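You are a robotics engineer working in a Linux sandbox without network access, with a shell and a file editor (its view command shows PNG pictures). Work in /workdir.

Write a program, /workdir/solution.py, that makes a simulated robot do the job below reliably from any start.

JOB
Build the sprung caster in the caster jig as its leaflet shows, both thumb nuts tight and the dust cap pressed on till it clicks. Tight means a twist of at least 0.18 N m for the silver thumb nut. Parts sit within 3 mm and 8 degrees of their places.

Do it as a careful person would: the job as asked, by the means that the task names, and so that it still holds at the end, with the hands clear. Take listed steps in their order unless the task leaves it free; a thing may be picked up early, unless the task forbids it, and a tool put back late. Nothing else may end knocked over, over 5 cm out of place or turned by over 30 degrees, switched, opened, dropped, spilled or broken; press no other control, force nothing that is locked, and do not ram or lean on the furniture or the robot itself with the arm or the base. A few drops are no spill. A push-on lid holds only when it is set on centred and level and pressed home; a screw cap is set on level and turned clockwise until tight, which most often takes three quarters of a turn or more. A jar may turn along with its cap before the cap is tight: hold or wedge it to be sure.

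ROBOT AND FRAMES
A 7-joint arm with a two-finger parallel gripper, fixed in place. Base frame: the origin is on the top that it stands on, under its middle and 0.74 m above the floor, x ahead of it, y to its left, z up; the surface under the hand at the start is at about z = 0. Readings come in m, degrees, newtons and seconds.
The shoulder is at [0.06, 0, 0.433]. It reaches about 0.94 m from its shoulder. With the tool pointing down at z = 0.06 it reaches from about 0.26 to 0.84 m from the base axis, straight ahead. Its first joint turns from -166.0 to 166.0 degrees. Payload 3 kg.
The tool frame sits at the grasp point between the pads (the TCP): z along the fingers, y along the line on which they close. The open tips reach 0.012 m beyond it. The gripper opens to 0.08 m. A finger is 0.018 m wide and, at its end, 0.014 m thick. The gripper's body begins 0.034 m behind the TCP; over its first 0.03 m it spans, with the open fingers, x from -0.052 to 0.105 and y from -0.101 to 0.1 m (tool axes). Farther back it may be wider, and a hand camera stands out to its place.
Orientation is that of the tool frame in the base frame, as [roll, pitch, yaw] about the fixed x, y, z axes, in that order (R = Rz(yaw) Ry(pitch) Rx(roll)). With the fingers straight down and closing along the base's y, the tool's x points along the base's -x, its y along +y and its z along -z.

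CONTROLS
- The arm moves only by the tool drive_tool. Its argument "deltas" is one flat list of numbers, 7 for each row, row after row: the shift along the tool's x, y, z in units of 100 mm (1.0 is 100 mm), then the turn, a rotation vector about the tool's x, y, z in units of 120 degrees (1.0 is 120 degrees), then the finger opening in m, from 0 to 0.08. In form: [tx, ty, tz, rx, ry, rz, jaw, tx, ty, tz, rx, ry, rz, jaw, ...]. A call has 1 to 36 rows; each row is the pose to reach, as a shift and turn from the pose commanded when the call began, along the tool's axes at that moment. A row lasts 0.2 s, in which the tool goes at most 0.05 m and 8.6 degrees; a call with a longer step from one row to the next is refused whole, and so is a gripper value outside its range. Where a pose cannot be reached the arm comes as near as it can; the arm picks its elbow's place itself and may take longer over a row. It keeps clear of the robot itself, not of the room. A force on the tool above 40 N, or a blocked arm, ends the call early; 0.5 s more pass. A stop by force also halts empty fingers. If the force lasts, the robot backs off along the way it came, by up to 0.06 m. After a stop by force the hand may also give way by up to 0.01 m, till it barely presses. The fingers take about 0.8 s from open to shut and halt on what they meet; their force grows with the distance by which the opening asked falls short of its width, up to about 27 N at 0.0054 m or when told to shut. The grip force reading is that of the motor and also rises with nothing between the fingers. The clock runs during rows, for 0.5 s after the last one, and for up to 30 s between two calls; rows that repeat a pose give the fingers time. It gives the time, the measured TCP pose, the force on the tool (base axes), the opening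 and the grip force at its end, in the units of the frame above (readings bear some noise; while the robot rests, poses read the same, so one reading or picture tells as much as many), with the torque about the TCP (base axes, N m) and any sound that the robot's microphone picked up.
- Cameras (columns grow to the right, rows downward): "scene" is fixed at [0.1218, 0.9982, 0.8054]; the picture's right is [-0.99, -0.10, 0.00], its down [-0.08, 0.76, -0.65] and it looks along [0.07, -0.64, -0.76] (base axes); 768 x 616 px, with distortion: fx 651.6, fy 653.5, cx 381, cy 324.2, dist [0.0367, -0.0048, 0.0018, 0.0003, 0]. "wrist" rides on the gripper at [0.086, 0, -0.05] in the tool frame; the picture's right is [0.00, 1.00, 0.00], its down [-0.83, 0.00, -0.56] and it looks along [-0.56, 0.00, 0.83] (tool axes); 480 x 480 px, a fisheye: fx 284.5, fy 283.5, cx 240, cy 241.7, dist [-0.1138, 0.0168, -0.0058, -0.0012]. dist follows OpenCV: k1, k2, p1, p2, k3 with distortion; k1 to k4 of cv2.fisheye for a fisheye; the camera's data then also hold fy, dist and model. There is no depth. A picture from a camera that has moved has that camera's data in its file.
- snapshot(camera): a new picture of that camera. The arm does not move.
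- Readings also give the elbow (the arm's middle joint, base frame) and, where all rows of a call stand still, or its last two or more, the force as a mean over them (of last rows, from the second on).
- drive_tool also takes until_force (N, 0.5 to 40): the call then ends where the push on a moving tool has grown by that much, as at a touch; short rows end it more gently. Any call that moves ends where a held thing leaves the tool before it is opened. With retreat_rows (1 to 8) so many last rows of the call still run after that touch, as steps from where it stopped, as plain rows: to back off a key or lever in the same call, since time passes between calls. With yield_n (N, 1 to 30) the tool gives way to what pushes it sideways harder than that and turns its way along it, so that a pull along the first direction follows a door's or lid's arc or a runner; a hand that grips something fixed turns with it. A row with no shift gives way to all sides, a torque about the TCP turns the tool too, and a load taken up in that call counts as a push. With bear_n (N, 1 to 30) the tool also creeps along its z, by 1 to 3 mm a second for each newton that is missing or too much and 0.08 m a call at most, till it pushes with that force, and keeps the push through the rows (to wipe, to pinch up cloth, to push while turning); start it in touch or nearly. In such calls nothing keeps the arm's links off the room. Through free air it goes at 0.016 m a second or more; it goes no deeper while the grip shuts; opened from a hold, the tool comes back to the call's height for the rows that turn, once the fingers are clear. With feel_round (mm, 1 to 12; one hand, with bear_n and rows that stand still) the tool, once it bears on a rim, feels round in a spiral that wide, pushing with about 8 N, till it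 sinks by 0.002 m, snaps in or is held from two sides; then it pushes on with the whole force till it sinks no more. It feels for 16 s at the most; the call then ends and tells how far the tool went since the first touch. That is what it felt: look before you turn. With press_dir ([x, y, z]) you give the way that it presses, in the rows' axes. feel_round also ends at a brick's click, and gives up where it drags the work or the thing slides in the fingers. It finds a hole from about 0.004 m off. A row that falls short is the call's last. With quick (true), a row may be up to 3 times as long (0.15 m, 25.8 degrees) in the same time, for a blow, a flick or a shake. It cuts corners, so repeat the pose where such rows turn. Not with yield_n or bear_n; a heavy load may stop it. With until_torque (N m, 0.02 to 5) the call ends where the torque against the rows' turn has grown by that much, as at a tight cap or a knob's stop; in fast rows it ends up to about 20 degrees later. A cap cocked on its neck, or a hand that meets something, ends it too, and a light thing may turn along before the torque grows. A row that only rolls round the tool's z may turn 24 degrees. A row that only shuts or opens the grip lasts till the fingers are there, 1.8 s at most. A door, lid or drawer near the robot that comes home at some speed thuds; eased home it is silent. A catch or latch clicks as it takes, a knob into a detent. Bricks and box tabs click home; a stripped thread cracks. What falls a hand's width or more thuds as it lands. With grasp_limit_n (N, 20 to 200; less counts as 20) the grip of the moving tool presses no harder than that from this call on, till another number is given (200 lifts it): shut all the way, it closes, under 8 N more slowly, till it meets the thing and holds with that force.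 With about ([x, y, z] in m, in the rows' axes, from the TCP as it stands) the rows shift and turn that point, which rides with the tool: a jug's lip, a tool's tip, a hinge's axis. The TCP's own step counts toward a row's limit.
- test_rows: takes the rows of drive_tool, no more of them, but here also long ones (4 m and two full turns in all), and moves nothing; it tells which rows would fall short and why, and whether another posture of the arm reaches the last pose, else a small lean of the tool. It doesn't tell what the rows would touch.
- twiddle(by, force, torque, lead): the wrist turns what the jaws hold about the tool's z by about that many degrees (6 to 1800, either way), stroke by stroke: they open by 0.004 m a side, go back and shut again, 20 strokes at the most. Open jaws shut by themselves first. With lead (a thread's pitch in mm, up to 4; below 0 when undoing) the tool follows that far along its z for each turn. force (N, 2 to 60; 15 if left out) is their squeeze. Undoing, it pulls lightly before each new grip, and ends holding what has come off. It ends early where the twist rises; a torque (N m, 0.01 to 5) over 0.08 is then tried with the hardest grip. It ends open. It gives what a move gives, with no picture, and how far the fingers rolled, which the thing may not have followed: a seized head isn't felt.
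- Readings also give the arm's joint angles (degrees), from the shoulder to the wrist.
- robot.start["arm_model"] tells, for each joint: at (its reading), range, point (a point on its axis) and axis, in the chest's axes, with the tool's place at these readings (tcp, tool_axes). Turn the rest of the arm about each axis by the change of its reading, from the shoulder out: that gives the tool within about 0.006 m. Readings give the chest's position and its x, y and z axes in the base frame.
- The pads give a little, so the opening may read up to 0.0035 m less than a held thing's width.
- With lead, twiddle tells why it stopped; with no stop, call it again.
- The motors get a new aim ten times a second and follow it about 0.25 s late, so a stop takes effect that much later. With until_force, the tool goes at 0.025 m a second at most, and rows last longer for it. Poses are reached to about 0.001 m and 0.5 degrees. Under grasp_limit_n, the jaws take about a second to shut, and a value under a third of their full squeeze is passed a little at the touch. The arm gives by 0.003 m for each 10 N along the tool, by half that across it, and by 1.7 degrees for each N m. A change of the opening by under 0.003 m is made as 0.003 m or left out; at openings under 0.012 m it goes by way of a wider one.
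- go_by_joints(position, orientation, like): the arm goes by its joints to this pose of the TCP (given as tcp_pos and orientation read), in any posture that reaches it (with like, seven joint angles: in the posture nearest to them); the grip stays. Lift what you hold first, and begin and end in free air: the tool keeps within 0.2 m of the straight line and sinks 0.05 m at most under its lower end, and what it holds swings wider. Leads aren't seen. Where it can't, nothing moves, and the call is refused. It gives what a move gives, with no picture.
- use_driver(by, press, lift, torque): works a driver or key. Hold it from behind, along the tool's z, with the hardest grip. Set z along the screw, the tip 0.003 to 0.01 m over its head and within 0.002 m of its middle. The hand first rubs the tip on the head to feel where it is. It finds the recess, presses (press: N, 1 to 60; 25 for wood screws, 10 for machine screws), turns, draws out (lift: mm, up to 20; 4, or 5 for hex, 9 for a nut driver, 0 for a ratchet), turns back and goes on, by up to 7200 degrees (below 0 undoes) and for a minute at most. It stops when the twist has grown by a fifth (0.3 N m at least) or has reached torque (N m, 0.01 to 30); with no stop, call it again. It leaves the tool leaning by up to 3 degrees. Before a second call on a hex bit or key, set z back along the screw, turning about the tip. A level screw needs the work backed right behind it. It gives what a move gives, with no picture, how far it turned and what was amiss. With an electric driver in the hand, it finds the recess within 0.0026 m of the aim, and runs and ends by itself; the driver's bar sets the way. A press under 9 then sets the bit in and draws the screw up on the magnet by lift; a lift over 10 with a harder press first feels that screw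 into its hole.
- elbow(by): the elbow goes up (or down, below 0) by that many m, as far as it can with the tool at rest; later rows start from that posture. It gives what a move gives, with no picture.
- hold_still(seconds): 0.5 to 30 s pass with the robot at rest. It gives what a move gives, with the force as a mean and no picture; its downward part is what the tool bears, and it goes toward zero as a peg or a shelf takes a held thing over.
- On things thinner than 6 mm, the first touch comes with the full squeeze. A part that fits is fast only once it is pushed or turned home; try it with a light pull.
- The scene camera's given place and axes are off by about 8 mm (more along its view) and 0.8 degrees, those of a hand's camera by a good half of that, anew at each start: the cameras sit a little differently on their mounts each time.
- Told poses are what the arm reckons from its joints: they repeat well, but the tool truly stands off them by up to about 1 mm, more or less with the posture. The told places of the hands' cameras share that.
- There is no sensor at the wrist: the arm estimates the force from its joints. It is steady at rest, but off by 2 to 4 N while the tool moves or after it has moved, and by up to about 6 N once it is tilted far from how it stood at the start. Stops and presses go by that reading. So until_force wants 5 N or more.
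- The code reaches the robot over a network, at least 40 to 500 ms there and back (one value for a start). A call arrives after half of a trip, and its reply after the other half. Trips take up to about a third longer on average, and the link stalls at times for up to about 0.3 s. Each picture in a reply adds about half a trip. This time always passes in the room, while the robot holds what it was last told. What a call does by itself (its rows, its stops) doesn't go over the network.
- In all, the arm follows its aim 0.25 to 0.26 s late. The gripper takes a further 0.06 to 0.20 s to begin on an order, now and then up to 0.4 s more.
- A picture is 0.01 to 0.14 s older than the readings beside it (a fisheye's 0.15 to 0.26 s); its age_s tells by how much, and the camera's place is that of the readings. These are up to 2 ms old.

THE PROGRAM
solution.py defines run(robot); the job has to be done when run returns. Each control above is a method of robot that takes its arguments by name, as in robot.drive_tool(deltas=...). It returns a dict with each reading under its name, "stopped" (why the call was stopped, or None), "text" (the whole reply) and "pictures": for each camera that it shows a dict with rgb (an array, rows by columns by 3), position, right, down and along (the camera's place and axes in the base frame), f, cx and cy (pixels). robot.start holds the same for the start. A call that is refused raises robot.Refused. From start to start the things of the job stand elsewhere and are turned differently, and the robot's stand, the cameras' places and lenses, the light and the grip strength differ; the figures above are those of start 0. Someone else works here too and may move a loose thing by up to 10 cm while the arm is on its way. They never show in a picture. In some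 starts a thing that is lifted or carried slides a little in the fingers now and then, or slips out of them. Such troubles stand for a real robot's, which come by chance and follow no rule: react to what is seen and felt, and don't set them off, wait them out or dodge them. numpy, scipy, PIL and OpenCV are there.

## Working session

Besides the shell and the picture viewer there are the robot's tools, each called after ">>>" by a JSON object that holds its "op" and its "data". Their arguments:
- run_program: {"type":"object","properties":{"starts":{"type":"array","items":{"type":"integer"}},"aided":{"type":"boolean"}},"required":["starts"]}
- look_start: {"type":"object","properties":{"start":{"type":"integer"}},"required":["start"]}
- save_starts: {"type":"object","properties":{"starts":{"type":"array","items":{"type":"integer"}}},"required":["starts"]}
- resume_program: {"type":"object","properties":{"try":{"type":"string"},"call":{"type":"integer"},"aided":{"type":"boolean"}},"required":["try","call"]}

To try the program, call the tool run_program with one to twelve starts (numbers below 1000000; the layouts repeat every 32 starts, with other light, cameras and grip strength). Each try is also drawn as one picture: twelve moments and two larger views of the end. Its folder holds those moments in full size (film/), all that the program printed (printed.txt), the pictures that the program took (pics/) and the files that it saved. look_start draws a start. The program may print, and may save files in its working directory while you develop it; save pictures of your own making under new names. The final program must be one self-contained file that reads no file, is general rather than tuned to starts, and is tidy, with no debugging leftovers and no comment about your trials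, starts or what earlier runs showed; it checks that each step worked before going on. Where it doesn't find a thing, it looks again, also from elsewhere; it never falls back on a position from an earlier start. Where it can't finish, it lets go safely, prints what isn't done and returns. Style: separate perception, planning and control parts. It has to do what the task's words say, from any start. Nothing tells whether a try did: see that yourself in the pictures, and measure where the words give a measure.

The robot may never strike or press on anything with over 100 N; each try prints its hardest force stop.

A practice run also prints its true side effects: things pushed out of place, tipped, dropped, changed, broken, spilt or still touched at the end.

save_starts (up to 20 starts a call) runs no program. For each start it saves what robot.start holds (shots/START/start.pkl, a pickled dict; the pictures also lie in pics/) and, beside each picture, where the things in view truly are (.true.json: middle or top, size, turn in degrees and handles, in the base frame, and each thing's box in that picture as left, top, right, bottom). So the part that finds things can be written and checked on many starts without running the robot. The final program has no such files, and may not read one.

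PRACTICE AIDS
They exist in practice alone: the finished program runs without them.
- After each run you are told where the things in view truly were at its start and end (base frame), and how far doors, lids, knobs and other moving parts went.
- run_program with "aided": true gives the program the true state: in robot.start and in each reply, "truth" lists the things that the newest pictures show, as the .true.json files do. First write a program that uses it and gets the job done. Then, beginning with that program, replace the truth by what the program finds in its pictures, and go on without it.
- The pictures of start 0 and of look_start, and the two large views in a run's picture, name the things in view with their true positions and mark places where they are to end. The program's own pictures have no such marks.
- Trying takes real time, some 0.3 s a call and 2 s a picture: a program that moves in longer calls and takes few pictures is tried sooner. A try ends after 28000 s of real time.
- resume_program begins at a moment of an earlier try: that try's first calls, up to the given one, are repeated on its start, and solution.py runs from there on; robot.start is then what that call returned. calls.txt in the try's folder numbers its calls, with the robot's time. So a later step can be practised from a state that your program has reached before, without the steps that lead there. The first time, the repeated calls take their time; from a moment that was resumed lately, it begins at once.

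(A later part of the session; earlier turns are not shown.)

```bash
cd /workdir; cat src/20_view.py src/25_hand_view.py src/30_plan_view.py src/40_bench.py
```

```text
# =============================================================================
# Perception: pictures and the fitting of shapes to their edges
# =============================================================================

class View:
    """One picture with its lens and the pose of its camera."""

    def __init__(self, picture, correction=np.eye(4)):
        u, _, vt = np.linalg.svd(np.column_stack([picture["right"], picture["down"], picture["along"]]))
        self.told = pose(picture["position"], u @ vt)
        self.pose = self.told @ correction
        self.focal = np.array([picture["f"], picture.get("fy", picture["f"])], float)
        self.centre = np.array([picture["cx"], picture["cy"]], float)
        self.dist = np.array(picture.get("dist", np.zeros(5)), float)
        self.fisheye = picture.get("model") == "fisheye"
        self.rgb = np.asarray(picture["rgb"])
        self.usable = np.zeros(self.rgb.shape[:2], np.uint8)
        self.usable[3:-3, 3:-3] = 1
        self.blockers = []
        self._slopes = self._edge_maps = None

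    @property
    def eye(self):
        return self.pose[:3, 3]

    def pixel_of(self, q):
        """Pixels of points given in the camera's frame."""
        if self.fisheye:
            radius = np.hypot(q[..., 0], q[..., 1]) + 1e-12
            angle = np.minimum(np.arctan2(radius, q[..., 2]), 1.35)
            bent = angle * np.polyval([*self.dist[3::-1], 1], angle ** 2)
            return q[..., :2] * (bent / radius)[..., None] * self.focal + self.centre
        depth = np.maximum(q[..., 2], 1e-3)
        x, y = np.clip(q[..., 0] / depth, -1.5, 1.5), np.clip(q[..., 1] / depth, -1.5, 1.5)
        k1, k2, p1, p2, k3 = self.dist
        r2 = x * x + y * y
        radial = 1 + r2 * (k1 + r2 * (k2 + r2 * k3))
        flat = [x * radial + 2 * p1 * x * y + p2 * (r2 + 2 * x * x), y * radial + p1 * (r2 + 2 * y * y) + 2 * p2 * x * y]
        return np.stack(flat, -1) * self.focal + self.centre

    def project(self, points):
        return self.pixel_of(apply(inverse(self.pose), points))

    def ray(self, pixels):
        flat = (np.asarray(pixels, float) - self.centre) / self.focal
        if self.fisheye:
            bent = np.hypot(flat[..., 0], flat[..., 1]) + 1e-12
            angle = bent
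            for _ in range(12):
                angle = np.minimum(bent / np.polyval([*self.dist[3::-1], 1], angle ** 2), 1.35)
            q = np.concatenate([flat * (np.sin(angle) / bent)[..., None], np.cos(angle)[..., None]], -1)
        else:
            flat = cv2.undistortPoints(flat.reshape(-1, 1, 2), np.eye(3), self.dist).reshape(flat.shape)
            q = unit(np.concatenate([flat, np.ones_like(flat[..., :1])], -1))
        return q @ self.pose[:3, :3].T

    def at_height(self, pixels, z):
        ray = self.ray(pixels)
        return self.eye + ray * ((z - self.eye[2]) / np.minimum(ray[..., 2], -1e-3))[..., None]

    def shows(self, pixels):
        return sample(self.usable, pixels, cv2.INTER_NEAREST) > 0

    def sees(self, points):
        """Which points lie in the picture with none of the blockers in front of them."""
        seen = self.shows(self.project(points))
        for shape, where in self.blockers:
            seen[seen] = ~shape.hides(apply(inverse(where), points[seen]), apply(inverse(where), self.eye))
        return seen

    def silhouette(self, shape, where, first_body=0):
        mask = np.zeros_like(self.usable)
        for _, corners in shape.bodies[first_body:]:
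            pixels = np.round(self.project(apply(where, corners)) * 16).astype(np.int32)
            cv2.fillConvexPoly(mask, cv2.convexHull(pixels), 1, shift=4)
        return mask

    def slopes(self):
        """Colour gradients, along the columns and along the rows."""
        if self._slopes is None:
            toned = np.sqrt(self.rgb.astype(np.float32) / max(float(np.percentile(self.rgb, 90)), 40.0) + 0.02)
            red, green, blue = cv2.split(toned)
            channels = [cv2.GaussianBlur((red + green + blue) / 3, (0, 0), 0.6),
                        cv2.GaussianBlur(red - blue, (0, 0), 0.8) * 0.8,
                        cv2.GaussianBlur(green - (red + blue) / 2, (0, 0), 0.8) * 0.8]
            colour = cv2.merge(channels)
            self._slopes = cv2.Scharr(colour, -1, 1, 0) / 32, cv2.Scharr(colour, -1, 0, 1) / 32
        return self._slopes

    def edge_maps(self):
        """For eight directions, how near each pixel is to a clear edge that faces that way."""
        if self._edge_maps is None:
            across, down = self.slopes()
            strength = np.array([np.linalg.norm(across * np.cos(a) + down * np.sin(a), axis=2) for a in np.arange(8) * np.pi / 8])
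            aligned = (strength / (strength.max(0) + 1e-6)) ** 4 * np.clip((strength - 0.008) / 0.04, 0, 1)
            self._edge_maps = np.array([cv2.GaussianBlur(cv2.dilate(m, np.ones((2, 2))), (0, 0), 1.0) for m in aligned])
        return self._edge_maps


def sample(image, pixels, mode=cv2.INTER_LINEAR):
    """The image's values at an array of (column, row) places; zero outside."""
    pixels = np.asarray(pixels, np.float32)
    count = pixels.size // 2
    padded = np.zeros((count // 1024 + 1, 1024, 2), np.float32)
    padded.reshape(-1, 2)[:count] = pixels.reshape(-1, 2)
    values = cv2.remap(image, padded, None, mode)
    return values.reshape(-1, *image.shape[2:])[:count].reshape(*pixels.shape[:-1], *image.shape[2:])


def edges_in_view(shape, view, in_camera):
    """The shape's edge pieces that the picture should show: index, pixel, normal and weight."""
    index, weight = shape.visible(inverse(in_camera)[:3, 3])
    points = apply(in_camera, shape.points[index])
    half = shape.spans[index] @ in_camera[:3, :3].T / 2
    pixel = view.pixel_of(points)
    along = view.pixel_of(points + half) - view.pixel_of(points - half)
    keep = view.sees(apply(view.pose, points))
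    weight = weight * np.minimum(np.linalg.norm(along, axis=1), 6.0) / 3.0
    return index[keep], pixel[keep], unit(along[keep, ::-1] * [1, -1]), weight[keep]


def edge_strength(view, pixel, normal):
    """How sharply the colour changes along the normal at these pixels."""
    across, down = view.slopes()
    slope = sample(across, pixel) * normal[..., :1] + sample(down, pixel) * normal[..., 1:]
    return np.linalg.norm(slope, axis=-1)


def nearest_edges(view, pixel, normal, reach):
    """For each pixel the offset along its normal to the likeliest edge, and how clear that edge is."""
    step = 0.5
    offsets = np.arange(-reach - step, reach + 1.5 * step, step)
    line = pixel[:, None] + offsets[:, None] * normal[:, None]
    side = normal[:, None, ::-1] * [1, -1]
    strength = sum(edge_strength(view, line + k * side, normal[:, None]) for k in (-1, 0, 1)) / 3
    left, middle, right = strength[:, :-2], strength[:, 1:-1], strength[:, 2:]
    merit = np.sqrt(middle) * np.exp(-0.7 * (offsets[1:-1] / reach) ** 2) * (middle >= left) * (middle > right)
    best = np.arange(len(pixel)), merit.argmax(1)
    bend = np.minimum(left[best] - 2 * middle[best] + right[best], -1e-9)
    offset = offsets[1:-1][best[1]] + step * np.clip((left[best] - right[best]) / (2 * bend), -1, 1)
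    return offset, np.clip((middle[best] - 0.008) / 0.025, 0, 1) * (merit[best] > 0)


def solve_edges(shape, views, in_camera, spread, reaches):
    """Find the parameters for which in_camera(parameters, view) lays the shape on the pictures' edges.

    The spread tells how far each parameter may stray from zero. Returns the parameters and
    the share of the expected edges that the pictures bear out.
    """
    spread = np.asarray(spread, float)
    values, support = np.zeros(len(spread)), 0.0
    for reach in reaches:
        rows, offsets, weights, expected = [], [], [], 1e-9
        for view in views:
            index, pixel, normal, weight = edges_in_view(shape, view, in_camera(values, view))
            if len(index) == 0:
                continue
            offset, clarity = nearest_edges(view, pixel, normal, reach)
            nudged = view.pixel_of(np.array([apply(in_camera(values + 1e-5 * e, view), shape.points[index])
                                             for e in np.eye(len(values))]))
            rows.append(((nudged - pixel) * normal).sum(2).T / 1e-5)
            offsets.append(offset)
            weights.append(weight * clarity)
            expected += weight.sum()
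        if not rows:
            break
        rows, offsets, weights = np.vstack(rows), np.concatenate(offsets), np.concatenate(weights)
        change, scale = np.zeros(len(values)), max(0.25 * reach, 0.45)
        for _ in range(5):
            trust = weights / (1 + ((offsets - rows @ change) / scale) ** 2)
            change = np.linalg.solve(rows.T @ (rows * trust[:, None]) + np.diag(spread ** -2.0),
                                     rows.T @ (trust * offsets) - values / spread ** 2)
        values = values + change
        support = float(weights @ np.exp(-0.5 * ((offsets - rows @ change) / 0.7) ** 2) / expected)
    return values, support


def fit(shape, views, guess, spread, reaches=(6, 4, 3, 2, 2), axes=np.eye(4), slack=0.0):
    """Refine a pose. The spread is x, y, z in mm, then turns about x, y, z in degrees, all in the given axes.

    With slack, the shape may look that many mm larger or smaller in each picture without seeming nearer or farther.
    """
    pivot = pose(apply(guess, shape.middle), axes[:3, :3])
    from_pivot = inverse(pivot) @ guess
    depth_index = {view: 6 + k for k, view in enumerate(views) if slack}

    def in_camera(values, view):
        deeper = (pivot[:3, 3] - view.eye) * (values[depth_index[view]] if slack else 0.0)
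        return inverse(view.pose) @ pose(deeper) @ pivot @ nudge(values) @ from_pivot

    spread = [*(np.array(spread[:3]) * MM), *np.radians(spread[3:])] + [slack * MM / shape.radius] * len(depth_index)
    values, support = solve_edges(shape, views, in_camera, np.maximum(spread, 1e-6), reaches)
    return pivot @ nudge(values) @ from_pivot, support


def hand_view(picture, tool, opening, correction):
    """A picture of the hand's camera, with the lens's black rim and the gripper marked as not the bench."""
    view = View(picture, correction)
    rows, columns = np.indices(view.usable.shape)
    pixels = np.stack([columns, rows], -1)[::4, ::4]
    sight = view.ray(pixels)
    in_tool = sight @ tool[:3, :3]
    eye = apply(inverse(tool), view.eye)
    on_body = (eye[2] + 0.032) * -in_tool[..., 0] + (eye[0] - 0.023) * in_tool[..., 2] < 0
    lit = sight @ view.pose[:3, 2] > np.cos(np.radians(57))
    view.usable &= cv2.resize((lit & ~on_body).astype(np.uint8), view.usable.shape[::-1], interpolation=cv2.INTER_NEAREST)
    view.blockers.append((block_shape(finger_blocks(opening - 0.001)), tool))
    view.tool = tool
    return view


def calibrate(views, guess):
    """How the hand's camera truly sits on its mount, and the jig's exact pose, from several views of the jig."""
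    def jig_at(values):
        return shift(*(guess[:3, 3] * [1, 1, 0] + values[6:9])) @ turn("z", heading(guess[:3, 0]) + np.degrees(values[9]))

    def in_camera(values, view):
        return inverse(view.told @ nudge(values[:6])) @ jig_at(values)

    spread = np.array([0.006] * 3 + [0.015] * 3 + [0.03, 0.03, 0.00015, 0.05])
    marks = np.vstack([corners[:1] for _, corners in SHAPES["jig"].bodies])
    sightings = [view.project(apply(find_jig(view, guess, 0.04, 10)[0], marks)) for view in views]

    def misses(values):
        pixels = [view.pixel_of(apply(in_camera(values, view), marks)) for view in views]
        return np.append(np.subtract(pixels, sightings), values / spread)

    rough = least_squares(misses, np.zeros(10), x_scale=spread, loss="soft_l1").x
    fine, support = solve_edges(SHAPES["jig"], views, lambda v, view: in_camera(rough + v, view), spread, (5, 4, 3, 2, 2, 2))
    return nudge((rough + fine)[:6]), jig_at(rough + fine), support


# =============================================================================
# Perception: the bench from above, and the jig on it
# =============================================================================

class Chart:
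    """A square grid laid on the bench, for pictures redrawn as if from straight above."""

    def __init__(self, centre, half_size, cell):
        self.cell = cell
        self.corner = np.asarray(centre)[:2] - half_size
        steps = np.arange(int(round(2 * half_size / cell)) + 1) * cell
        self.places = np.stack(np.meshgrid(steps, steps), -1) + self.corner

    def points(self, z):
        return np.dstack([self.places, np.broadcast_to(z, self.places.shape[:2])])

    def draw(self, view, z):
        """The view redrawn for things at height z, and where it shows the bench."""
        pixels = view.project(self.points(z))
        return sample(view.rgb, pixels).astype(np.float32), view.shows(pixels)

    def merge(self, views, images, z):
        """The mean of one image for each view; a view counts the more, the steeper it looks down."""
        points, total, count = self.points(z), 0.0, 0.05
        for view, image in zip(views, images):
            weight = view.sees(points) * np.clip(unit(view.eye - points)[..., 2] - 0.55, 0, 1)
            total, count = total + weight * sample(image.astype(np.float32), view.project(points)), count + weight
        return (total / count).astype(np.float32)

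    def place(self, index):
        return self.corner + np.asarray(index, float) * self.cell


def jig_template(facing, lean, cell):
    """How bright the jig looks from above, when things that stand on it seem to lean that far per unit of height."""
    half = int(0.1 / cell)
    image, mask = np.zeros((2, 2 * half + 1, 2 * half + 1), np.float32)

    def paint(target, points, value):
        points = apply(turn("z", facing), points)
        flat = points[:, :2] + lean * (points[:, 2:] - JIG_TOP * MM)
        cv2.fillConvexPoly(target, cv2.convexHull(np.round((flat / cell + half) * 16).astype(np.int32)), value, shift=4)

    plate, *fittings = (corners for _, corners in SHAPES["jig"].bodies)
    paint(mask, plate[plate[:, 2] > 0], 1.0)
    for corners in fittings:
        paint(image, corners, 1.0)
    return cv2.GaussianBlur(image, (0, 0), 1.0), mask


def find_jig(view, guess, half_size, swing):
    """The jig's pose in one picture and the support for it, sought that far and that many degrees from a guess."""
    chart = Chart(guess[:3, 3], half_size + 0.1, 0.003)
    rgb, shown = chart.draw(view, JIG_TOP * MM)
    grey = cv2.GaussianBlur(rgb.min(2), (0, 0), 0.8)
    detail = np.log(grey + 15) - np.log(cv2.medianBlur(grey.astype(np.uint8), 15) + 15.0).astype(np.float32)
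    detail = np.clip(detail, 0, 0.9) * cv2.erode(shown.astype(np.uint8), np.ones((9, 9)))
    sight = guess[:3, 3] - view.eye
    candidates = []
    for facing in heading(guess[:3, 0]) + np.arange(-swing, swing + 1, 5):
        image, mask = jig_template(facing, sight[:2] / -sight[2], chart.cell)
        pattern = (image - (image * mask).sum() / mask.sum()) * mask
        energy = cv2.matchTemplate(detail ** 2, mask, cv2.TM_CCORR)
        match = cv2.matchTemplate(detail, pattern, cv2.TM_CCORR) / np.sqrt(energy + 3) / np.linalg.norm(pattern)
        _, score, _, spot = cv2.minMaxLoc(match)
        candidates.append((score, facing, *chart.place(np.array(spot) + len(image) // 2)))
    fits = [fit(SHAPES["jig"], [view], shift(x, y) @ turn("z", facing), (10, 10, 6, 1, 1, 5))
            for _, facing, x, y in sorted(candidates, reverse=True)[:4]]
    return max(fits, key=lambda found: found[1])


# =============================================================================
# What is known about the bench
# =============================================================================

class Thing:
    """A thing on the bench. It is "steady" when it is known to rest squarely, on the floor or in its holder."""

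    def __init__(self, kind, where, steady=True, holder=None):
        self.kind, self.pose, self.steady, self.holder = kind, where, steady, holder
        self.shape = SHAPES[kind]
        self.seat = None
        self.failed_grips = []

    @property
    def middle(self):
        return apply(self.pose, self.shape.middle)


class Bench:
    """The jig, the furniture round it and the things found so far."""

    def __init__(self, jig):
        self.jig = jig
        self.things = []
        self.colour = None
        self.empty_holders = set()
        self.last_seen = {}

    def loose(self, kind):
        return [t for t in self.things if t.kind == kind and t.seat is None]

    def fitted(self):
        return [t for t in self.things if t.seat is not None]

    def open_seats(self):
        return [seat for seat in SEATS if all(t.seat is not seat for t in self.things)]

    def missing(self, kind):
        """How many parts of this kind are still needed but not known to lie anywhere."""
        return sum(seat.kind == kind for seat in self.open_seats()) - len(self.loose(kind))

    def lose(self, thing, point):
        """Strike a part off the record, to be looked for round that point."""
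        self.things.remove(thing)
        self.empty_holders.add(thing.holder)
        self.last_seen[thing.kind] = point

    def pose_of(self, name):
        """The pose of the jig or of the part in the named seat; while that seat is empty, the pose that it will have."""
        if name == "jig":
            return self.jig
        seat = next(seat for seat in SEATS if seat.name == name)
        return next((t.pose for t in self.things if t.seat is seat), self.home(seat)[0])

    def home(self, seat):
        """The pose of a part in this seat, and the direction from which it comes in."""
        host = self.pose_of(seat.host)
        return host @ seat.place, host[:3, :3] @ seat.way

    def boards(self):
        return [t for t in self.things if t.kind in KIT]

    def leaflet_poses(self):
        """Where the leaflet stands or, while it hasn't been seen, the foremost places where it might."""
        guesses = [self.jig @ shift(x, 0.3) @ turn("z", a) for x in (-0.03, 0.12) for a in (-12, 12)]
        return [t.pose for t in self.loose("leaflet")] or guesses

    def floor(self, places):
        """The height of the bench, a board or the jig under these places."""
        places = np.asarray(places, float)
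        height = np.zeros(places.shape[:-1])
        for shape, where in [(b.shape, b.pose) for b in self.boards()] + [(SHAPES["jig"], self.jig)]:
            size = shape.bodies[0][1].max(0)
            local = (places[..., :2] - where[:2, 3]) @ where[:2, :2]
            height = np.where((np.abs(local) <= size[:2]).all(-1), size[2], height)
        return height

    def within(self, area, points):
        x, y, _ = np.moveaxis(apply(inverse(self.jig), points), -1, 0)
        return (area[0] < x) & (x < area[1]) & (area[2] < y) & (y < area[3])

    def spots(self, area, spacing=0.025):
        """Points on the floor all over an area of the jig's frame (x0, x1, y0, y1), but for those under furniture."""
        x0, x1, y0, y1 = area
        grid = np.stack(np.meshgrid(np.arange(x0, x1, spacing), np.arange(max(y0, BENCH_FRONT), y1, spacing), [0]), -1)
        points = apply(self.jig, grid.reshape(-1, 3))
        points[:, 2] = self.floor(points) + 0.005
        for shape, where in self.blockers():
            local = apply(inverse(where), points)
            points = points[~shape.hides(local, 100 * UP, -0.005)]
        return points

    def area_round(self, point, half_size):
        x, y, _ = apply(inverse(self.jig), point)
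        return x - half_size, x + half_size, y - half_size, y + half_size

    def neighbours(self, point):
        """The shapes and poses of the things near the point, but for those that enclose it."""
        near = [(t.shape, t.pose) for t in self.things if t.kind != "leaflet"] + [(SHAPES["jig"], self.jig)]
        near = [(shape, where) for shape, where in near if distance(apply(where, shape.middle), point) < shape.radius + 0.1]
        return [(shape, where) for shape, where in near if not shape.contains(apply(inverse(where), point))]

    def scenery(self):
        """The shape and pose of all that is known, and whether parts may lie on top of it."""
        things = [(t.shape, t.pose, t.kind in KIT) for t in self.things]
        return things + [(SHAPES["jig"], self.jig, True), (FIXTURE_SHAPE, self.jig, False), (STAND_SHAPE, np.eye(4), False)]

    def solids(self, without=()):
        """The shape and pose of all that may be touched, and by how much it may be larger than it is thought to be."""
        solids = [(t.shape, t.pose, 0.0) for t in self.things if t.kind != "leaflet" and t not in without]
        solids += [(SHAPES["leaflet"], where, 0.01) for where in self.leaflet_poses()]
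        return solids + [(SHAPES["jig"], self.jig, 0.0), (FIXTURE_SHAPE, self.jig, 0.004), (WALL_SHAPE, self.jig, 0.004),
                         (STAND_SHAPE, np.eye(4), 0.004)]

    def blockers(self):
        """Large things that may stand in the way of a look."""
        leaflets = [(t.shape, t.pose) for t in self.loose("leaflet")]
        return [(FIXTURE_SHAPE, self.jig), (STAND_SHAPE, np.eye(4))] + leaflets


FIXTURE_SHAPE, WALL_SHAPE, STAND_SHAPE = block_shape(FIXTURES), block_shape(WALLS), block_shape(STAND)


class Relief:
    """A map of how high things stand on the bench, each of them widened by "side" and raised by "up"."""

    CORNER, CELLS = np.array([-750, -800, 0]) * MM, np.array([1400, 1350])

    def __init__(self, bench, without=(), side=0.0, up=0.0):
        self.from_base = pose(-self.CORNER) @ inverse(bench.jig)
        self.height = np.full(self.CELLS, up, np.float32)
        for shape, where, doubt in bench.solids(without):
            for window, top in self._stamps(shape, (self.from_base @ where).tobytes(), side + doubt, up + doubt):
                np.maximum(self.height[window], top, out=self.height[window])

    @staticmethod
    @lru_cache(200)
    def _stamps(shape, packed_pose, side, up):
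        """For each of the shape's bodies, the cells under it and its height over them."""
        stamps = []
        for planes, corners in Shape().add(shape, np.frombuffer(packed_pose).reshape(4, 4)).bodies:
            limits = np.array([corners[:, :2].min(0) - side, corners[:, :2].max(0) + side + MM]) / MM
            window = tuple(slice(*ends) for ends in np.clip(limits.astype(int), 0, Relief.CELLS).T)
            x, y = ((ticks + 0.5) * MM for ticks in np.ogrid[window])
            top, bottom = np.full((x.size, y.size), np.inf), -np.inf
            for a, b, c, offset in planes:
                level = offset + np.hypot(side * np.hypot(a, b), up * c) - a * x - b * y
                if c > -1e-4:
                    top = np.minimum(top, level / max(c, 1e-4))
                else:
                    bottom = np.maximum(bottom, level / c)
            stamps.append((window, np.where(top >= bottom, top, 0).astype(np.float32)))
        return stamps

    def _height_at(self, x, y):
        column, row = (np.clip((v / MM).astype(np.int32), 0, count - 1) for v, count in zip((x, y), self.CELLS))
        return self.height.take(column * self.CELLS[1] + row)

    def under(self, points):
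        """The height under each point."""
        x, y, _ = np.moveaxis(apply(self.from_base, points), -1, 0)
        return self._height_at(x, y)

    def headroom(self, poses, points):
        """For each pose of a body that is given by points, how far it could sink before it touched something."""
        maps = (self.from_base @ np.reshape(poses, (-1, 4, 4)))[:, :3].astype(np.float32)
        points = np.vstack([points.T, np.ones(len(points))]).astype(np.float32)
        room = np.empty(len(maps))
        for first in range(0, len(maps), 50):
            x, y, z = np.moveaxis(maps[first:first + 50] @ points, 1, 0)
            room[first:first + 50] = (z - self._height_at(x, y)).min(1)
        return room
```

```bash
cd /workdir; cat src/42_finding.py src/44_tracking.py src/45_seats.py src/50_kinematics.py src/55_clearance.py
```

```text
# =============================================================================
# Perception: finding the boards, the leaflet and the parts
# =============================================================================

# A hue is (log red / green, log blue / green), reckoned from that of the bare bench.
HUES = {"bench": (0, 0), "grey": (0.14, -0.11), "wood": (0.29, -0.37), "red": (0.65, -0.15),
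        "yellow": (0.33, -0.75), "green": (-0.35, -0.4)}
COLOUR_OF = {"studded leg": "red", "plain leg": "red", "wheel": "yellow", "spacer": "yellow", "bumper": "green"}
WORK_AREA = (-0.46, 0.46, -0.25, 0.28)


def bench_colour(bench, views):
    points = bench.spots(WORK_AREA)
    return np.median(np.vstack([sample(view.rgb, view.project(points[view.sees(points)])) for view in views]), 0)


@lru_cache(16)
def tones(bench, view):
    """For each pixel two numbers for the hue and one for the brightness, and the index of the nearest of the hues."""
    log = np.log((cv2.GaussianBlur(view.rgb.astype(np.float32), (0, 0), 1.0) + 6) / (bench.colour + 6)).astype(np.float32)
    tone = np.dstack([log[..., 0] - log[..., 1], log[..., 2] - log[..., 1], log.mean(2)])
    return tone, np.argmin([((tone[..., :2] - hue) ** 2).sum(2) for hue in HUES.values()], 0)


def coloured(bench, view, colour):
    return tones(bench, view)[1] == list(HUES).index(colour)


def find_rectangle(bench, views, masks, height, size, area, sides=(1, 1, 1, 1)):
    """The pose of a rectangle that the masks fill, and that they do not overstep at its chosen sides."""
    chart = Chart(bench.jig[:3, 3], 0.65, 0.005)
    image, allowed = chart.merge(views, [mask - 0.5 for mask in masks], height), bench.within(area, chart.points(0))
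    window, half, found = Chart((0, 0), np.hypot(*size) / 2 + 0.02, chart.cell), np.array(size) / 2, []
    for facing in heading(bench.jig[:3, 0]) + np.arange(-90, 90, 3):
        x, y, _ = np.moveaxis(apply(turn("z", -facing), window.points(0)), -1, 0)
        beyond = np.array([-x - half[0], x - half[0], -y - half[1], y - half[1]])
        inside, rim = beyond.max(0) < 0, (beyond.max(0) < 0.02) & (np.array(sides)[beyond.argmax(0)] > 0)
        template = inside / inside.sum() - (rim & ~inside) / (rim & ~inside).sum()
        _, score, _, spot = cv2.minMaxLoc(cv2.filter2D(image, -1, template), allowed.astype(np.uint8))
        found.append((score, shift(*chart.place(spot)) @ turn("z", facing)))
    return max(found, key=lambda f: f[0])[1]


def find_leaflet(bench, views):
    """The leaflet's pose, from its lower edge."""
    pale = [tones(bench, view)[0][..., 2] > 0.12 for view in views]
    pale = [mask & coloured(bench, view, "grey") for mask, view in zip(pale, views)]
    strip = find_rectangle(bench, views, pale, 0.002, (0.42, 0.03), (-0.15, 0.25, 0.15, 0.36), (1, 1, 1, 0))
    return fit(SHAPES["leaflet"], views, strip @ shift(y=0.0965 - 0.015), (15, 10, 0, 0, 0, 3), (12, 8, 6, 4, 3))


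def find_board(bench, views, kind):
    """A kitting board's pose and the support for it."""
    loaded = Shape().add(SHAPES[kind], np.eye(4))
    for part, place in KIT[kind]:
        loaded.add(SHAPES[part], place)
    wood = [coloured(bench, view, "wood") for view in views]
    for other in bench.boards():
        if other.kind != kind:
            wood = [mask > view.silhouette(other.shape, other.pose) for mask, view in zip(wood, views)]
    rough = find_rectangle(bench, views, wood, 0.01, np.ptp(SHAPES[kind].points, axis=0)[:2], (-0.42, 0.42, -0.25, 0.25))
    rough, _ = fit(SHAPES[kind], views, rough, (8, 8, 0, 0, 0, 3), (8, 6, 4))
    return max((fit(loaded, views, rough @ turn("z", a), (3, 3, 0, 0, 0, 1), (3, 2)) for a in (0, 180)), key=lambda f: f[1])


@lru_cache(None)
def resting_ups(kind):
    """The directions, in its own axes, that can point up while a part that is not round lies on a flat floor."""
    normals, heights = hull_faces(kind)
    ups = []
    for up in (settled(kind, -normal) for normal in normals[np.argsort(heights)]):
        if all(angle_between(up, other) > 30 for other in ups):
            ups.append(up)
    return ups


@lru_cache(None)
def attitudes(kind):
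    """Turns that cover the ways in which the part may lie, also propped on the edge of something."""
    if kind in ROUND:
        rings = [(0, 1), (25, 6), (48, 10), (70, 12), (90, 16), (110, 12), (132, 10), (155, 6), (180, 1)]
        rings = rings[:5] if kind in END_FOR_END else rings
        return [turn("z", 360 * k / count) @ turn("y", tilt) for tilt, count in rings for k in range(count)]
    return [turn("z", facing) @ turn_onto(up, UP) for up in resting_ups(kind) for facing in range(0, 360, 10)]


def set_on_floor(bench, shape, attitude, place):
    """The pose with this attitude and its middle over the place, with its lowest point on the floor there."""
    lowest = ((shape.points - shape.middle) @ attitude[2, :3]).min()
    return pose((*place[:2], bench.floor(place[:2]) - lowest), attitude[:3, :3]) @ pose(-shape.middle)


def signs_of(bench, view, kind):
    """Where the picture has this kind's colour or, if it has none to speak of, edges; known things are left out."""
    known = np.zeros_like(view.usable)
    for shape, where, is_floor in bench.scenery():
        known |= view.silhouette(shape, where, first_body=is_floor)
        if is_floor:
            index, pixel, _, _ = edges_in_view(shape, view, inverse(view.pose) @ where)
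            ends = view.project(apply(where, shape.points[index, None] + shape.spans[index, None] * [[-0.5], [0.5]]))
            cv2.polylines(known, ends.round().astype(np.int32), False, 1)
    signs = coloured(bench, view, COLOUR_OF[kind]) if kind in COLOUR_OF else np.clip(view.edge_maps().max(0) - 0.15, 0, 1)
    return signs * (cv2.dilate(known | (view.usable == 0), np.ones((7, 7))) == 0)


def likely_places(bench, views, kind, area):
    """Points at which a part of this kind may lie, the likeliest first."""
    x0, x1, y0, y1 = area
    chart = Chart(apply(bench.jig, [(x0 + x1) / 2, (y0 + y1) / 2, 0]), np.hypot(x1 - x0, y1 - y0) / 2, 0.004)
    heights = bench.floor(chart.places) + 0.01
    size = min(SHAPES[kind].radius, 0.03) / chart.cell
    merged = chart.merge(views, [signs_of(bench, view, kind) for view in views], heights)
    merged = cv2.GaussianBlur(merged * bench.within(area, chart.points(0)), (0, 0), size / 2)
    peaks = (merged == ndimage.maximum_filter(merged, int(2 * size) + 1)) & (merged > 0.08)
    return chart.points(heights)[peaks][np.argsort(-merged[peaks])]


def best_shift(shape, view, where, reach):
    """Slide the shape's outline over the picture. Returns the score and the pose, at the same height, of the best match."""
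    _, pixel, normal, weight = edges_in_view(shape, view, inverse(view.pose) @ where)
    if len(pixel) < 8:
        return 0.0, where
    maps, thin = view.edge_maps(), slice(None, None, len(pixel) // 120 + 1)
    direction = np.round(np.arctan2(normal[thin, 1], normal[thin, 0]) / (np.pi / 8)).astype(int) % 8
    steps = np.arange(-reach, reach + 1, 1 + reach // 9)
    column, row = (np.clip(np.round(pixel[thin, k, None]).astype(int) + steps, 0, maps.shape[2 - k] - 1) for k in (0, 1))
    score = np.tensordot(weight[thin], maps[direction[:, None, None], row[:, :, None], column[:, None, :]], 1) / weight[thin].sum()
    down, across = np.unravel_index(score.argmax(), score.shape)
    middle = apply(where, shape.middle)
    matched = view.at_height(view.project(middle) + (steps[across], steps[down]), middle[2])
    return float(score.max()), moved(where, matched - middle)


def colour_share(bench, views, kind, where):
    """How much of the part's silhouette has the part's colour."""
    masks = [view.silhouette(SHAPES[kind], where) & view.usable for view in views]
    colours = [COLOUR_OF[kind]] if kind in COLOUR_OF else ["grey", "bench"]
    hits = [(coloured(bench, view, colour) & mask).sum() for view, mask in zip(views, masks) for colour in colours]
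    return sum(hits) / (sum(mask.sum() for mask in masks) + 1)


def lying_flat(bench, kind, where):
    """The nearest pose in which the part rests squarely on the floor, or None if it is far from any."""
    shape, up = SHAPES[kind], where[2, :3]
    rest = settled(kind, up)
    if kind in ROUND:
        rest = apply(turn(np.cross(UP, up) + 1e-9, angle_between(rest, UP)), UP)
    flat = set_on_floor(bench, shape, where @ turn_onto(rest, up), apply(where, shape.middle))
    close = angle_between(up, rest) < 15 and distance(apply(flat, shape.middle), apply(where, shape.middle)) < 0.005
    return flat if close else None


class Sighting:
    """A pose in which the pictures show a part, how well they bear it out, and whether it rests squarely."""

    def __init__(self, bench, views, kind, guess):
        shape = SHAPES[kind]
        self.pose, self.support = fit(shape, views, guess, (6, 6, 4, 10, 10, 10), (6, 5, 4, 3, 2, 2), slack=0.2)
        flat = lying_flat(bench, kind, self.pose)
        self.flat = False
        if flat is not None:
            flat, support = fit(shape, views, flat, (4, 4, 0, 0, 0, 8), (4, 3, 2, 2), slack=0.2)
            may_be_propped = np.ptp(bench.floor(apply(flat, shape.points))) > 0
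            if support > self.support - (0.04 if may_be_propped else 0.12):
                self.pose, self.support, self.flat = flat, support, True
        self.middle = apply(self.pose, shape.middle)
        self.merit = (self.support + 0.08 * self.flat) * min(1.0, colour_share(bench, views, kind, self.pose) / 0.4)


def shows_well(view, point):
    return view.sees(point[None])[0] and angle_between(view.eye - point, UP) < 50


def match_attitudes(bench, view, kind, place):
    """The poses about that place whose outlines suit one picture best."""
    shape = SHAPES[kind]
    reach = int(np.clip(0.7 * shape.radius * view.focal[0] / distance(view.eye, place), 5, 30))
    matches = [best_shift(shape, view, set_on_floor(bench, shape, attitude, place), reach) for attitude in attitudes(kind)]
    matches = sorted(matches, key=lambda match: -match[0])[:3]
    if kind not in ROUND:
        tilts = [turn((np.cos(a), np.sin(a), 0), 7 * k) for k in (1, 2, 3) for a in np.arange(6 * k) * np.pi / 3 / k]
        middle = apply(matches[0][1], shape.middle)
        tilted = [best_shift(shape, view, turned_about(middle, tilt, matches[0][1]), reach // 2) for tilt in tilts]
        matches = matches[:2] + sorted(tilted, key=lambda match: -match[0])[:2]
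    return [where for score, where in matches if score > 0.15]


def examine(bench, views, kind, place):
    """The best sighting of a part of this kind about that place, or None."""
    views = sorted((view for view in views if shows_well(view, place)), key=lambda view: distance(view.eye, place))[:3]
    guesses = [where for view in views[:2] for where in match_attitudes(bench, view, kind, place)]
    return max((Sighting(bench, views, kind, where) for where in guesses), key=lambda s: s.merit, default=None)


def sightings(bench, views, kind, area):
    """Sightings of parts of this kind that are not on record, the most convincing first."""
    places = likely_places(bench, views, kind, area)[:bench.missing(kind) + 4]
    found = [s for s in (examine(bench, views, kind, place) for place in places) if s is not None and s.merit > 0.35]
    found.sort(key=lambda s: -s.merit)
    return [s for k, s in enumerate(found) if all(distance(s.middle, other.middle) > SHAPES[kind].radius for other in found[:k])]


def take_stock(bench, views):
    """Renew the record of all that is not yet fitted, from pictures of the whole bench."""
    bench.colour = bench_colour(bench, views)
    bench.things = bench.fitted()
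    leaflet, support = find_leaflet(bench, views)
    if support > 0.25:
        bench.things.append(Thing("leaflet", leaflet))
        for view in views:
            view.blockers.append((SHAPES["leaflet"], leaflet))
    for kind, holders in KIT.items():
        board, support = find_board(bench, views, kind)
        if support > 0.35:
            parts = [Thing(part, board @ place, holder=(kind, k)) for k, (part, place) in enumerate(holders)]
            bench.things += [Thing(kind, board)] + [part for part in parts if part.holder not in bench.empty_holders]
    for kind in sorted({seat.kind for seat in SEATS}, key=lambda kind: -SHAPES[kind].radius):
        if bench.missing(kind) > 0:
            found = [s for s in sightings(bench, views, kind, WORK_AREA) if s.merit > 0.5]
            bench.things += [Thing(kind, s.pose, steady=False) for s in found[:bench.missing(kind)]]


# =============================================================================
# Perception: following parts whose pose is roughly known
# =============================================================================

def support_for(shape, view, where):
    """How well one picture bears out the shape in just this pose."""
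    return fit(shape, [view], where, (0.5,) * 6, (2,), slack=0.2)[1]


def track(thing, views, reaches=(6, 4, 3, 2, 2)):
    """Refine a loose part's pose. Tells whether the newest picture still shows it there."""
    spread = (5, 5, 0.7, 0.5, 0.5, 4) if thing.steady else (4, 4, 2, 3, 3, 4)
    where, _ = fit(thing.shape, views, thing.pose, spread, reaches, slack=0.3)
    if support_for(thing.shape, views[-1], where) < 0.4:
        return False
    thing.pose = where
    return True


def track_assembly(bench, views):
    """What has been built has some play in the jig: renew its pose. Returns the support for it."""
    base, whole = bench.pose_of("studded leg"), Shape()
    for thing in bench.fitted():
        whole.add(thing.shape, inverse(base) @ thing.pose)
    where, support = fit(whole, views, base, (2, 2, 0.1, 0.1, 0.1, 2), slack=0.3)
    for thing in bench.fitted():
        thing.pose = where @ inverse(base) @ thing.pose
    return support


def track_in_hand(shape, view, in_hand, spread):
    """A held part's pose in the tool's frame, and the support for it."""
    where, support = fit(shape, [view], view.tool @ in_hand, spread, (5, 4, 3, 2, 2), view.tool, 0.3)
    return inverse(view.tool) @ where, support


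def gap_in_seat(bench, views, seat):
    """How far a part stands out of this seat, its pose, and the support for that."""
    home, way = bench.home(seat)
    axes, found = frame((0, 0, 0), way), []
    for gap in np.arange(0, seat.lead + 0.003, 0.003):
        where, support = fit(SHAPES[seat.kind], views, pose(way * gap) @ home, (0.4, 0.4, 1.5, 0.3, 0.3, 2), (3, 2, 2), axes, 0.2)
        found.append((support + 0.05 * (gap == 0), where))
    support, where = max(found, key=lambda f: f[0])
    return float((where - home)[:3, 3] @ way), where, support


# =============================================================================
# The leaflet: which part goes where, in which order
# =============================================================================

class Seat:
    """A part's place on the thing that takes it.

    The part comes in against the direction "way" (in the host's axes), first meets its stud "lead" mm
    before it is home, and may be let go up to "drop" mm short, to slide down by itself. A push of
    "force" newtons brings it to "bottom" mm from home, while the host may give by "play" mm.
    """

    def __init__(self, name, kind, host, place, lead, drop=0.0, way=UP, bottom=0.0, play=2.0, force=8.0):
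        self.name, self.kind, self.host, self.way = name, kind, host, np.array(way, float)
        self.place = pose(np.array(place) * MM) @ (np.eye(4) if self.way[2] else ALONG_X)
        self.lead, self.drop, self.bottom, self.play, self.force = lead * MM, drop * MM, bottom * MM, play * MM, force


SEATS = [
    Seat("studded leg", "studded leg", "jig", (-31.0, -1.4, JIG_TOP), 9),
    Seat("lower spacer", "spacer", "studded leg", (*AXLE, 10), 57, 40),
    Seat("lower bearing", "bearing", "studded leg", (*AXLE, 17.5), 49, 35),
    Seat("crush tube", "tube", "studded leg", (*AXLE, 26), 42, 25),
    Seat("wheel", "wheel", "studded leg", (*AXLE, 26), 52),
    Seat("upper bearing", "bearing", "studded leg", (*AXLE, 34.5), 32, 10),
    Seat("upper spacer", "spacer", "studded leg", (*AXLE, 42), 25, 12),
    Seat("crown", "crown", "studded leg", (*PIVOT, 6), 57),
    Seat("bumper", "bumper", "studded leg", (*PIN, 25.3), 45.5, 15),
    Seat("plain leg", "plain leg", "studded leg", (*AXLE, 46), 17),
    Seat("axle nut", "nut", "studded leg", (*AXLE, 60), 11, bottom=7),
    Seat("pivot nut", "nut", "studded leg", (*PIVOT, 60), 11, bottom=7),
    Seat("barrel", "barrel", "crown", (61, 0, STEM_HEIGHT), 46, way=(1, 0, 0), play=4, force=14),
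    Seat("dust cap", "cap", "crown", (88, 0, STEM_HEIGHT), 10, way=(1, 0, 0), bottom=3, play=3),
]


# =============================================================================
# Planning: the arm's kinematics
# =============================================================================

class Kinematics:
    """The arm's chain, from the model that the robot gives at the start. It works on many poses at once."""

    def __init__(self, start):
        model = start["arm_model"]
        chest = pose(start["chest position"], np.array(start["chest axes"], float).T)
        self.at = np.radians(model["at"])
        low, high = np.array(model["range"], float).T
        spare = np.array([5, 5, 5, 2, 5, 3, 10])
        self.low, self.high = np.radians(low + spare), np.radians(high - spare)
        self.low[3] = np.radians(38)
        self.points = apply(chest, model["point"])
        self.axes = unit(np.array(model["axis"]) @ chest[:3, :3].T)
        self.screws = np.zeros((7, 4, 4))
        self.screws[:, :3, :3] = np.cross(np.eye(3), self.axes[:, None])
        self.screws[:, :3, 3] = np.cross(self.points, self.axes)
        self.tool = measured_pose(start)
        self.shoulder = self.points[1]

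    def chain(self, joints):
        """For rows of joint angles: the tool's poses, and each joint's point and axis."""
        link, points, axes = np.tile(np.eye(4), (len(joints), 1, 1)), [], []
        for angle, point, axis, screw in zip((joints - self.at).T[..., None, None], self.points, self.axes, self.screws):
            points.append(link[:, :3, :3] @ point + link[:, :3, 3])
            axes.append(link[:, :3, :3] @ axis)
            link = link @ (np.eye(4) + np.sin(angle) * screw + (1 - np.cos(angle)) * (screw @ screw))
        return link @ self.tool, np.stack(points, 1), np.stack(axes, 1)

    def _step(self, joints, targets, tidy):
        """One step toward the targets. Returns the new joint angles and how far off the old ones were."""
        tools, points, axes = self.chain(joints)
        turning = Rotation.from_matrix(targets[:, :3, :3] @ tools[:, :3, :3].transpose(0, 2, 1)).as_rotvec()
        error = np.hstack([targets[:, :3, 3] - tools[:, :3, 3], 0.3 * turning])
        miss = np.linalg.norm(error, axis=1)
        error = (error * 0.12 / np.maximum(miss, 0.12)[:, None])[..., None]
        effects = np.concatenate([np.cross(axes, tools[:, None, :3, 3] - points), 0.3 * axes], 2)
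        wish, free = -tidy * joints * [0, 0, 0.15, 0, 0.05, 0, 0], np.ones_like(joints)
        for _ in range(2):
            rows = effects * free[..., None]
            jacobian = rows.transpose(0, 2, 1)
            weights = np.linalg.solve(jacobian @ rows + 2e-4 * np.eye(6), error - jacobian @ wish[..., None])
            change = wish * free + (rows @ weights)[..., 0]
            free[((joints <= self.low) & (change < 0)) | ((joints >= self.high) & (change > 0))] = 0
        return np.clip(joints + change, self.low, self.high), miss

    def solve(self, targets):
        """Joint angles for each target in the plain elbow-up posture, with room to spare; NaN where there are none."""
        targets = np.reshape(targets, (-1, 4, 4))
        joints = np.tile(np.radians([0, 30, 0, 125, 0, 25, 0]), (len(targets), 1))
        joints[:, 0], joints[:, 6] = np.radians(self.bearing(targets[:, :3, 3])), -np.radians(self.twist(targets))
        unsolved = np.arange(len(targets))
        for step in range(25):
            if len(unsolved):
                joints[unsolved], miss = self._step(joints[unsolved], targets[unsolved], step < 6)
                unsolved = unsolved[(miss > 0.001) | (step < 6)]
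        joints[unsolved] = np.nan
        return joints

    def bearing(self, positions):
        return heading(np.asarray(positions) - self.shoulder)

    def twist(self, tools):
        """How far the hand is turned about its own z from facing away from the shoulder."""
        x, z = tools[..., :3, 0], tools[..., :3, 2]
        level_x = x + x[..., 2:] * (z - UP) / np.maximum(1 - z[..., 2:], 1e-6)
        return (heading(-level_x) - self.bearing(tools[..., :3, 3]) + 125) % 360 - 125


def measured_pose(reading):
    return pose(reading["tcp_pos"], Rotation.from_euler("xyz", reading["orientation"], degrees=True).as_matrix())


def hand_pose(position, facing, pitch=0.0):
    """Fingers down, the camera looking along the heading; a pitch above 0 lifts the camera's side."""
    return pose(position) @ turn("z", facing) @ turn("y", pitch) @ pose(axes=np.diag([-1.0, 1.0, -1.0]))


# =============================================================================
# Planning: keeping clear of things
# =============================================================================

# Margins are the gaps to be kept beside things and above them.
BARE, TIGHT, FAIR, ROOMY, WIDE = (0.0, 0.0), (0.002, 0.0015), (0.004, 0.0015), (0.007, 0.0015), (0.012, 0.015)
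HAND_POINTS = np.vstack([block_surface(block, 7 if block[5] > -100 else 20) for block in HAND_BODY]
                        + [apply(CAMERA_HOUSING[1], block_surface(CAMERA_HOUSING[0], 7))])
ARM_BALL = 0.075 * unit([(x, y, z) for x in range(-2, 3) for y in range(-2, 3) for z in (-2, -1, 0)])


@lru_cache(64)
def hand_points(opening):
    """Points all over the hand, in the tool's frame."""
    return np.vstack([HAND_POINTS] + [block_surface(block, 4) for block in finger_blocks(opening)])


class Obstacles:
    """Everything that the arm must keep off. Since all of it is a relief, the way straight up is always free."""

    def __init__(self, bench, without=()):
        self.bench = bench
        self.relief = lru_cache(None)(lambda margin: Relief(bench, without, *margin))

    def headroom(self, tools, opening, margin, load=None):
        """How far the hand, and a load given as points in its frame, could sink from each pose and still keep the margin."""
        tools = np.reshape(tools, (-1, 4, 4))
        openings, room = np.broadcast_to(opening, len(tools)), np.zeros(len(tools))
        for opening in np.unique(openings):
            points = hand_points(round(opening, 3))
            points = points if load is None else np.vstack([points, load])
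            room[openings == opening] = self.relief(margin).headroom(tools[openings == opening], points)
        return room

    def strain(self, kinematics, tools):
        """A cost for the arm's posture at each pose: infinite if it is out of reach or the forearm would touch something."""
        joints = kinematics.solve(tools)
        _, points, _ = kinematics.chain(np.nan_to_num(joints))
        spine = points[:, 5:6] + np.array([[0], [0.15], [0.3]]) * (points[:, 3:4] - points[:, 5:6])
        skin = spine[:, :, None] + ARM_BALL
        over_stand = np.linalg.norm(skin[..., :2], axis=-1) < 0.18
        clear = ((skin[..., 2] > self.relief(WIDE).under(skin)) | over_stand).all((1, 2))
        cost = (joints[:, 2] / np.radians(50)) ** 2 + (joints[:, 4] / np.radians(60)) ** 2
        return np.where(clear & np.isfinite(cost), cost, np.inf)
```

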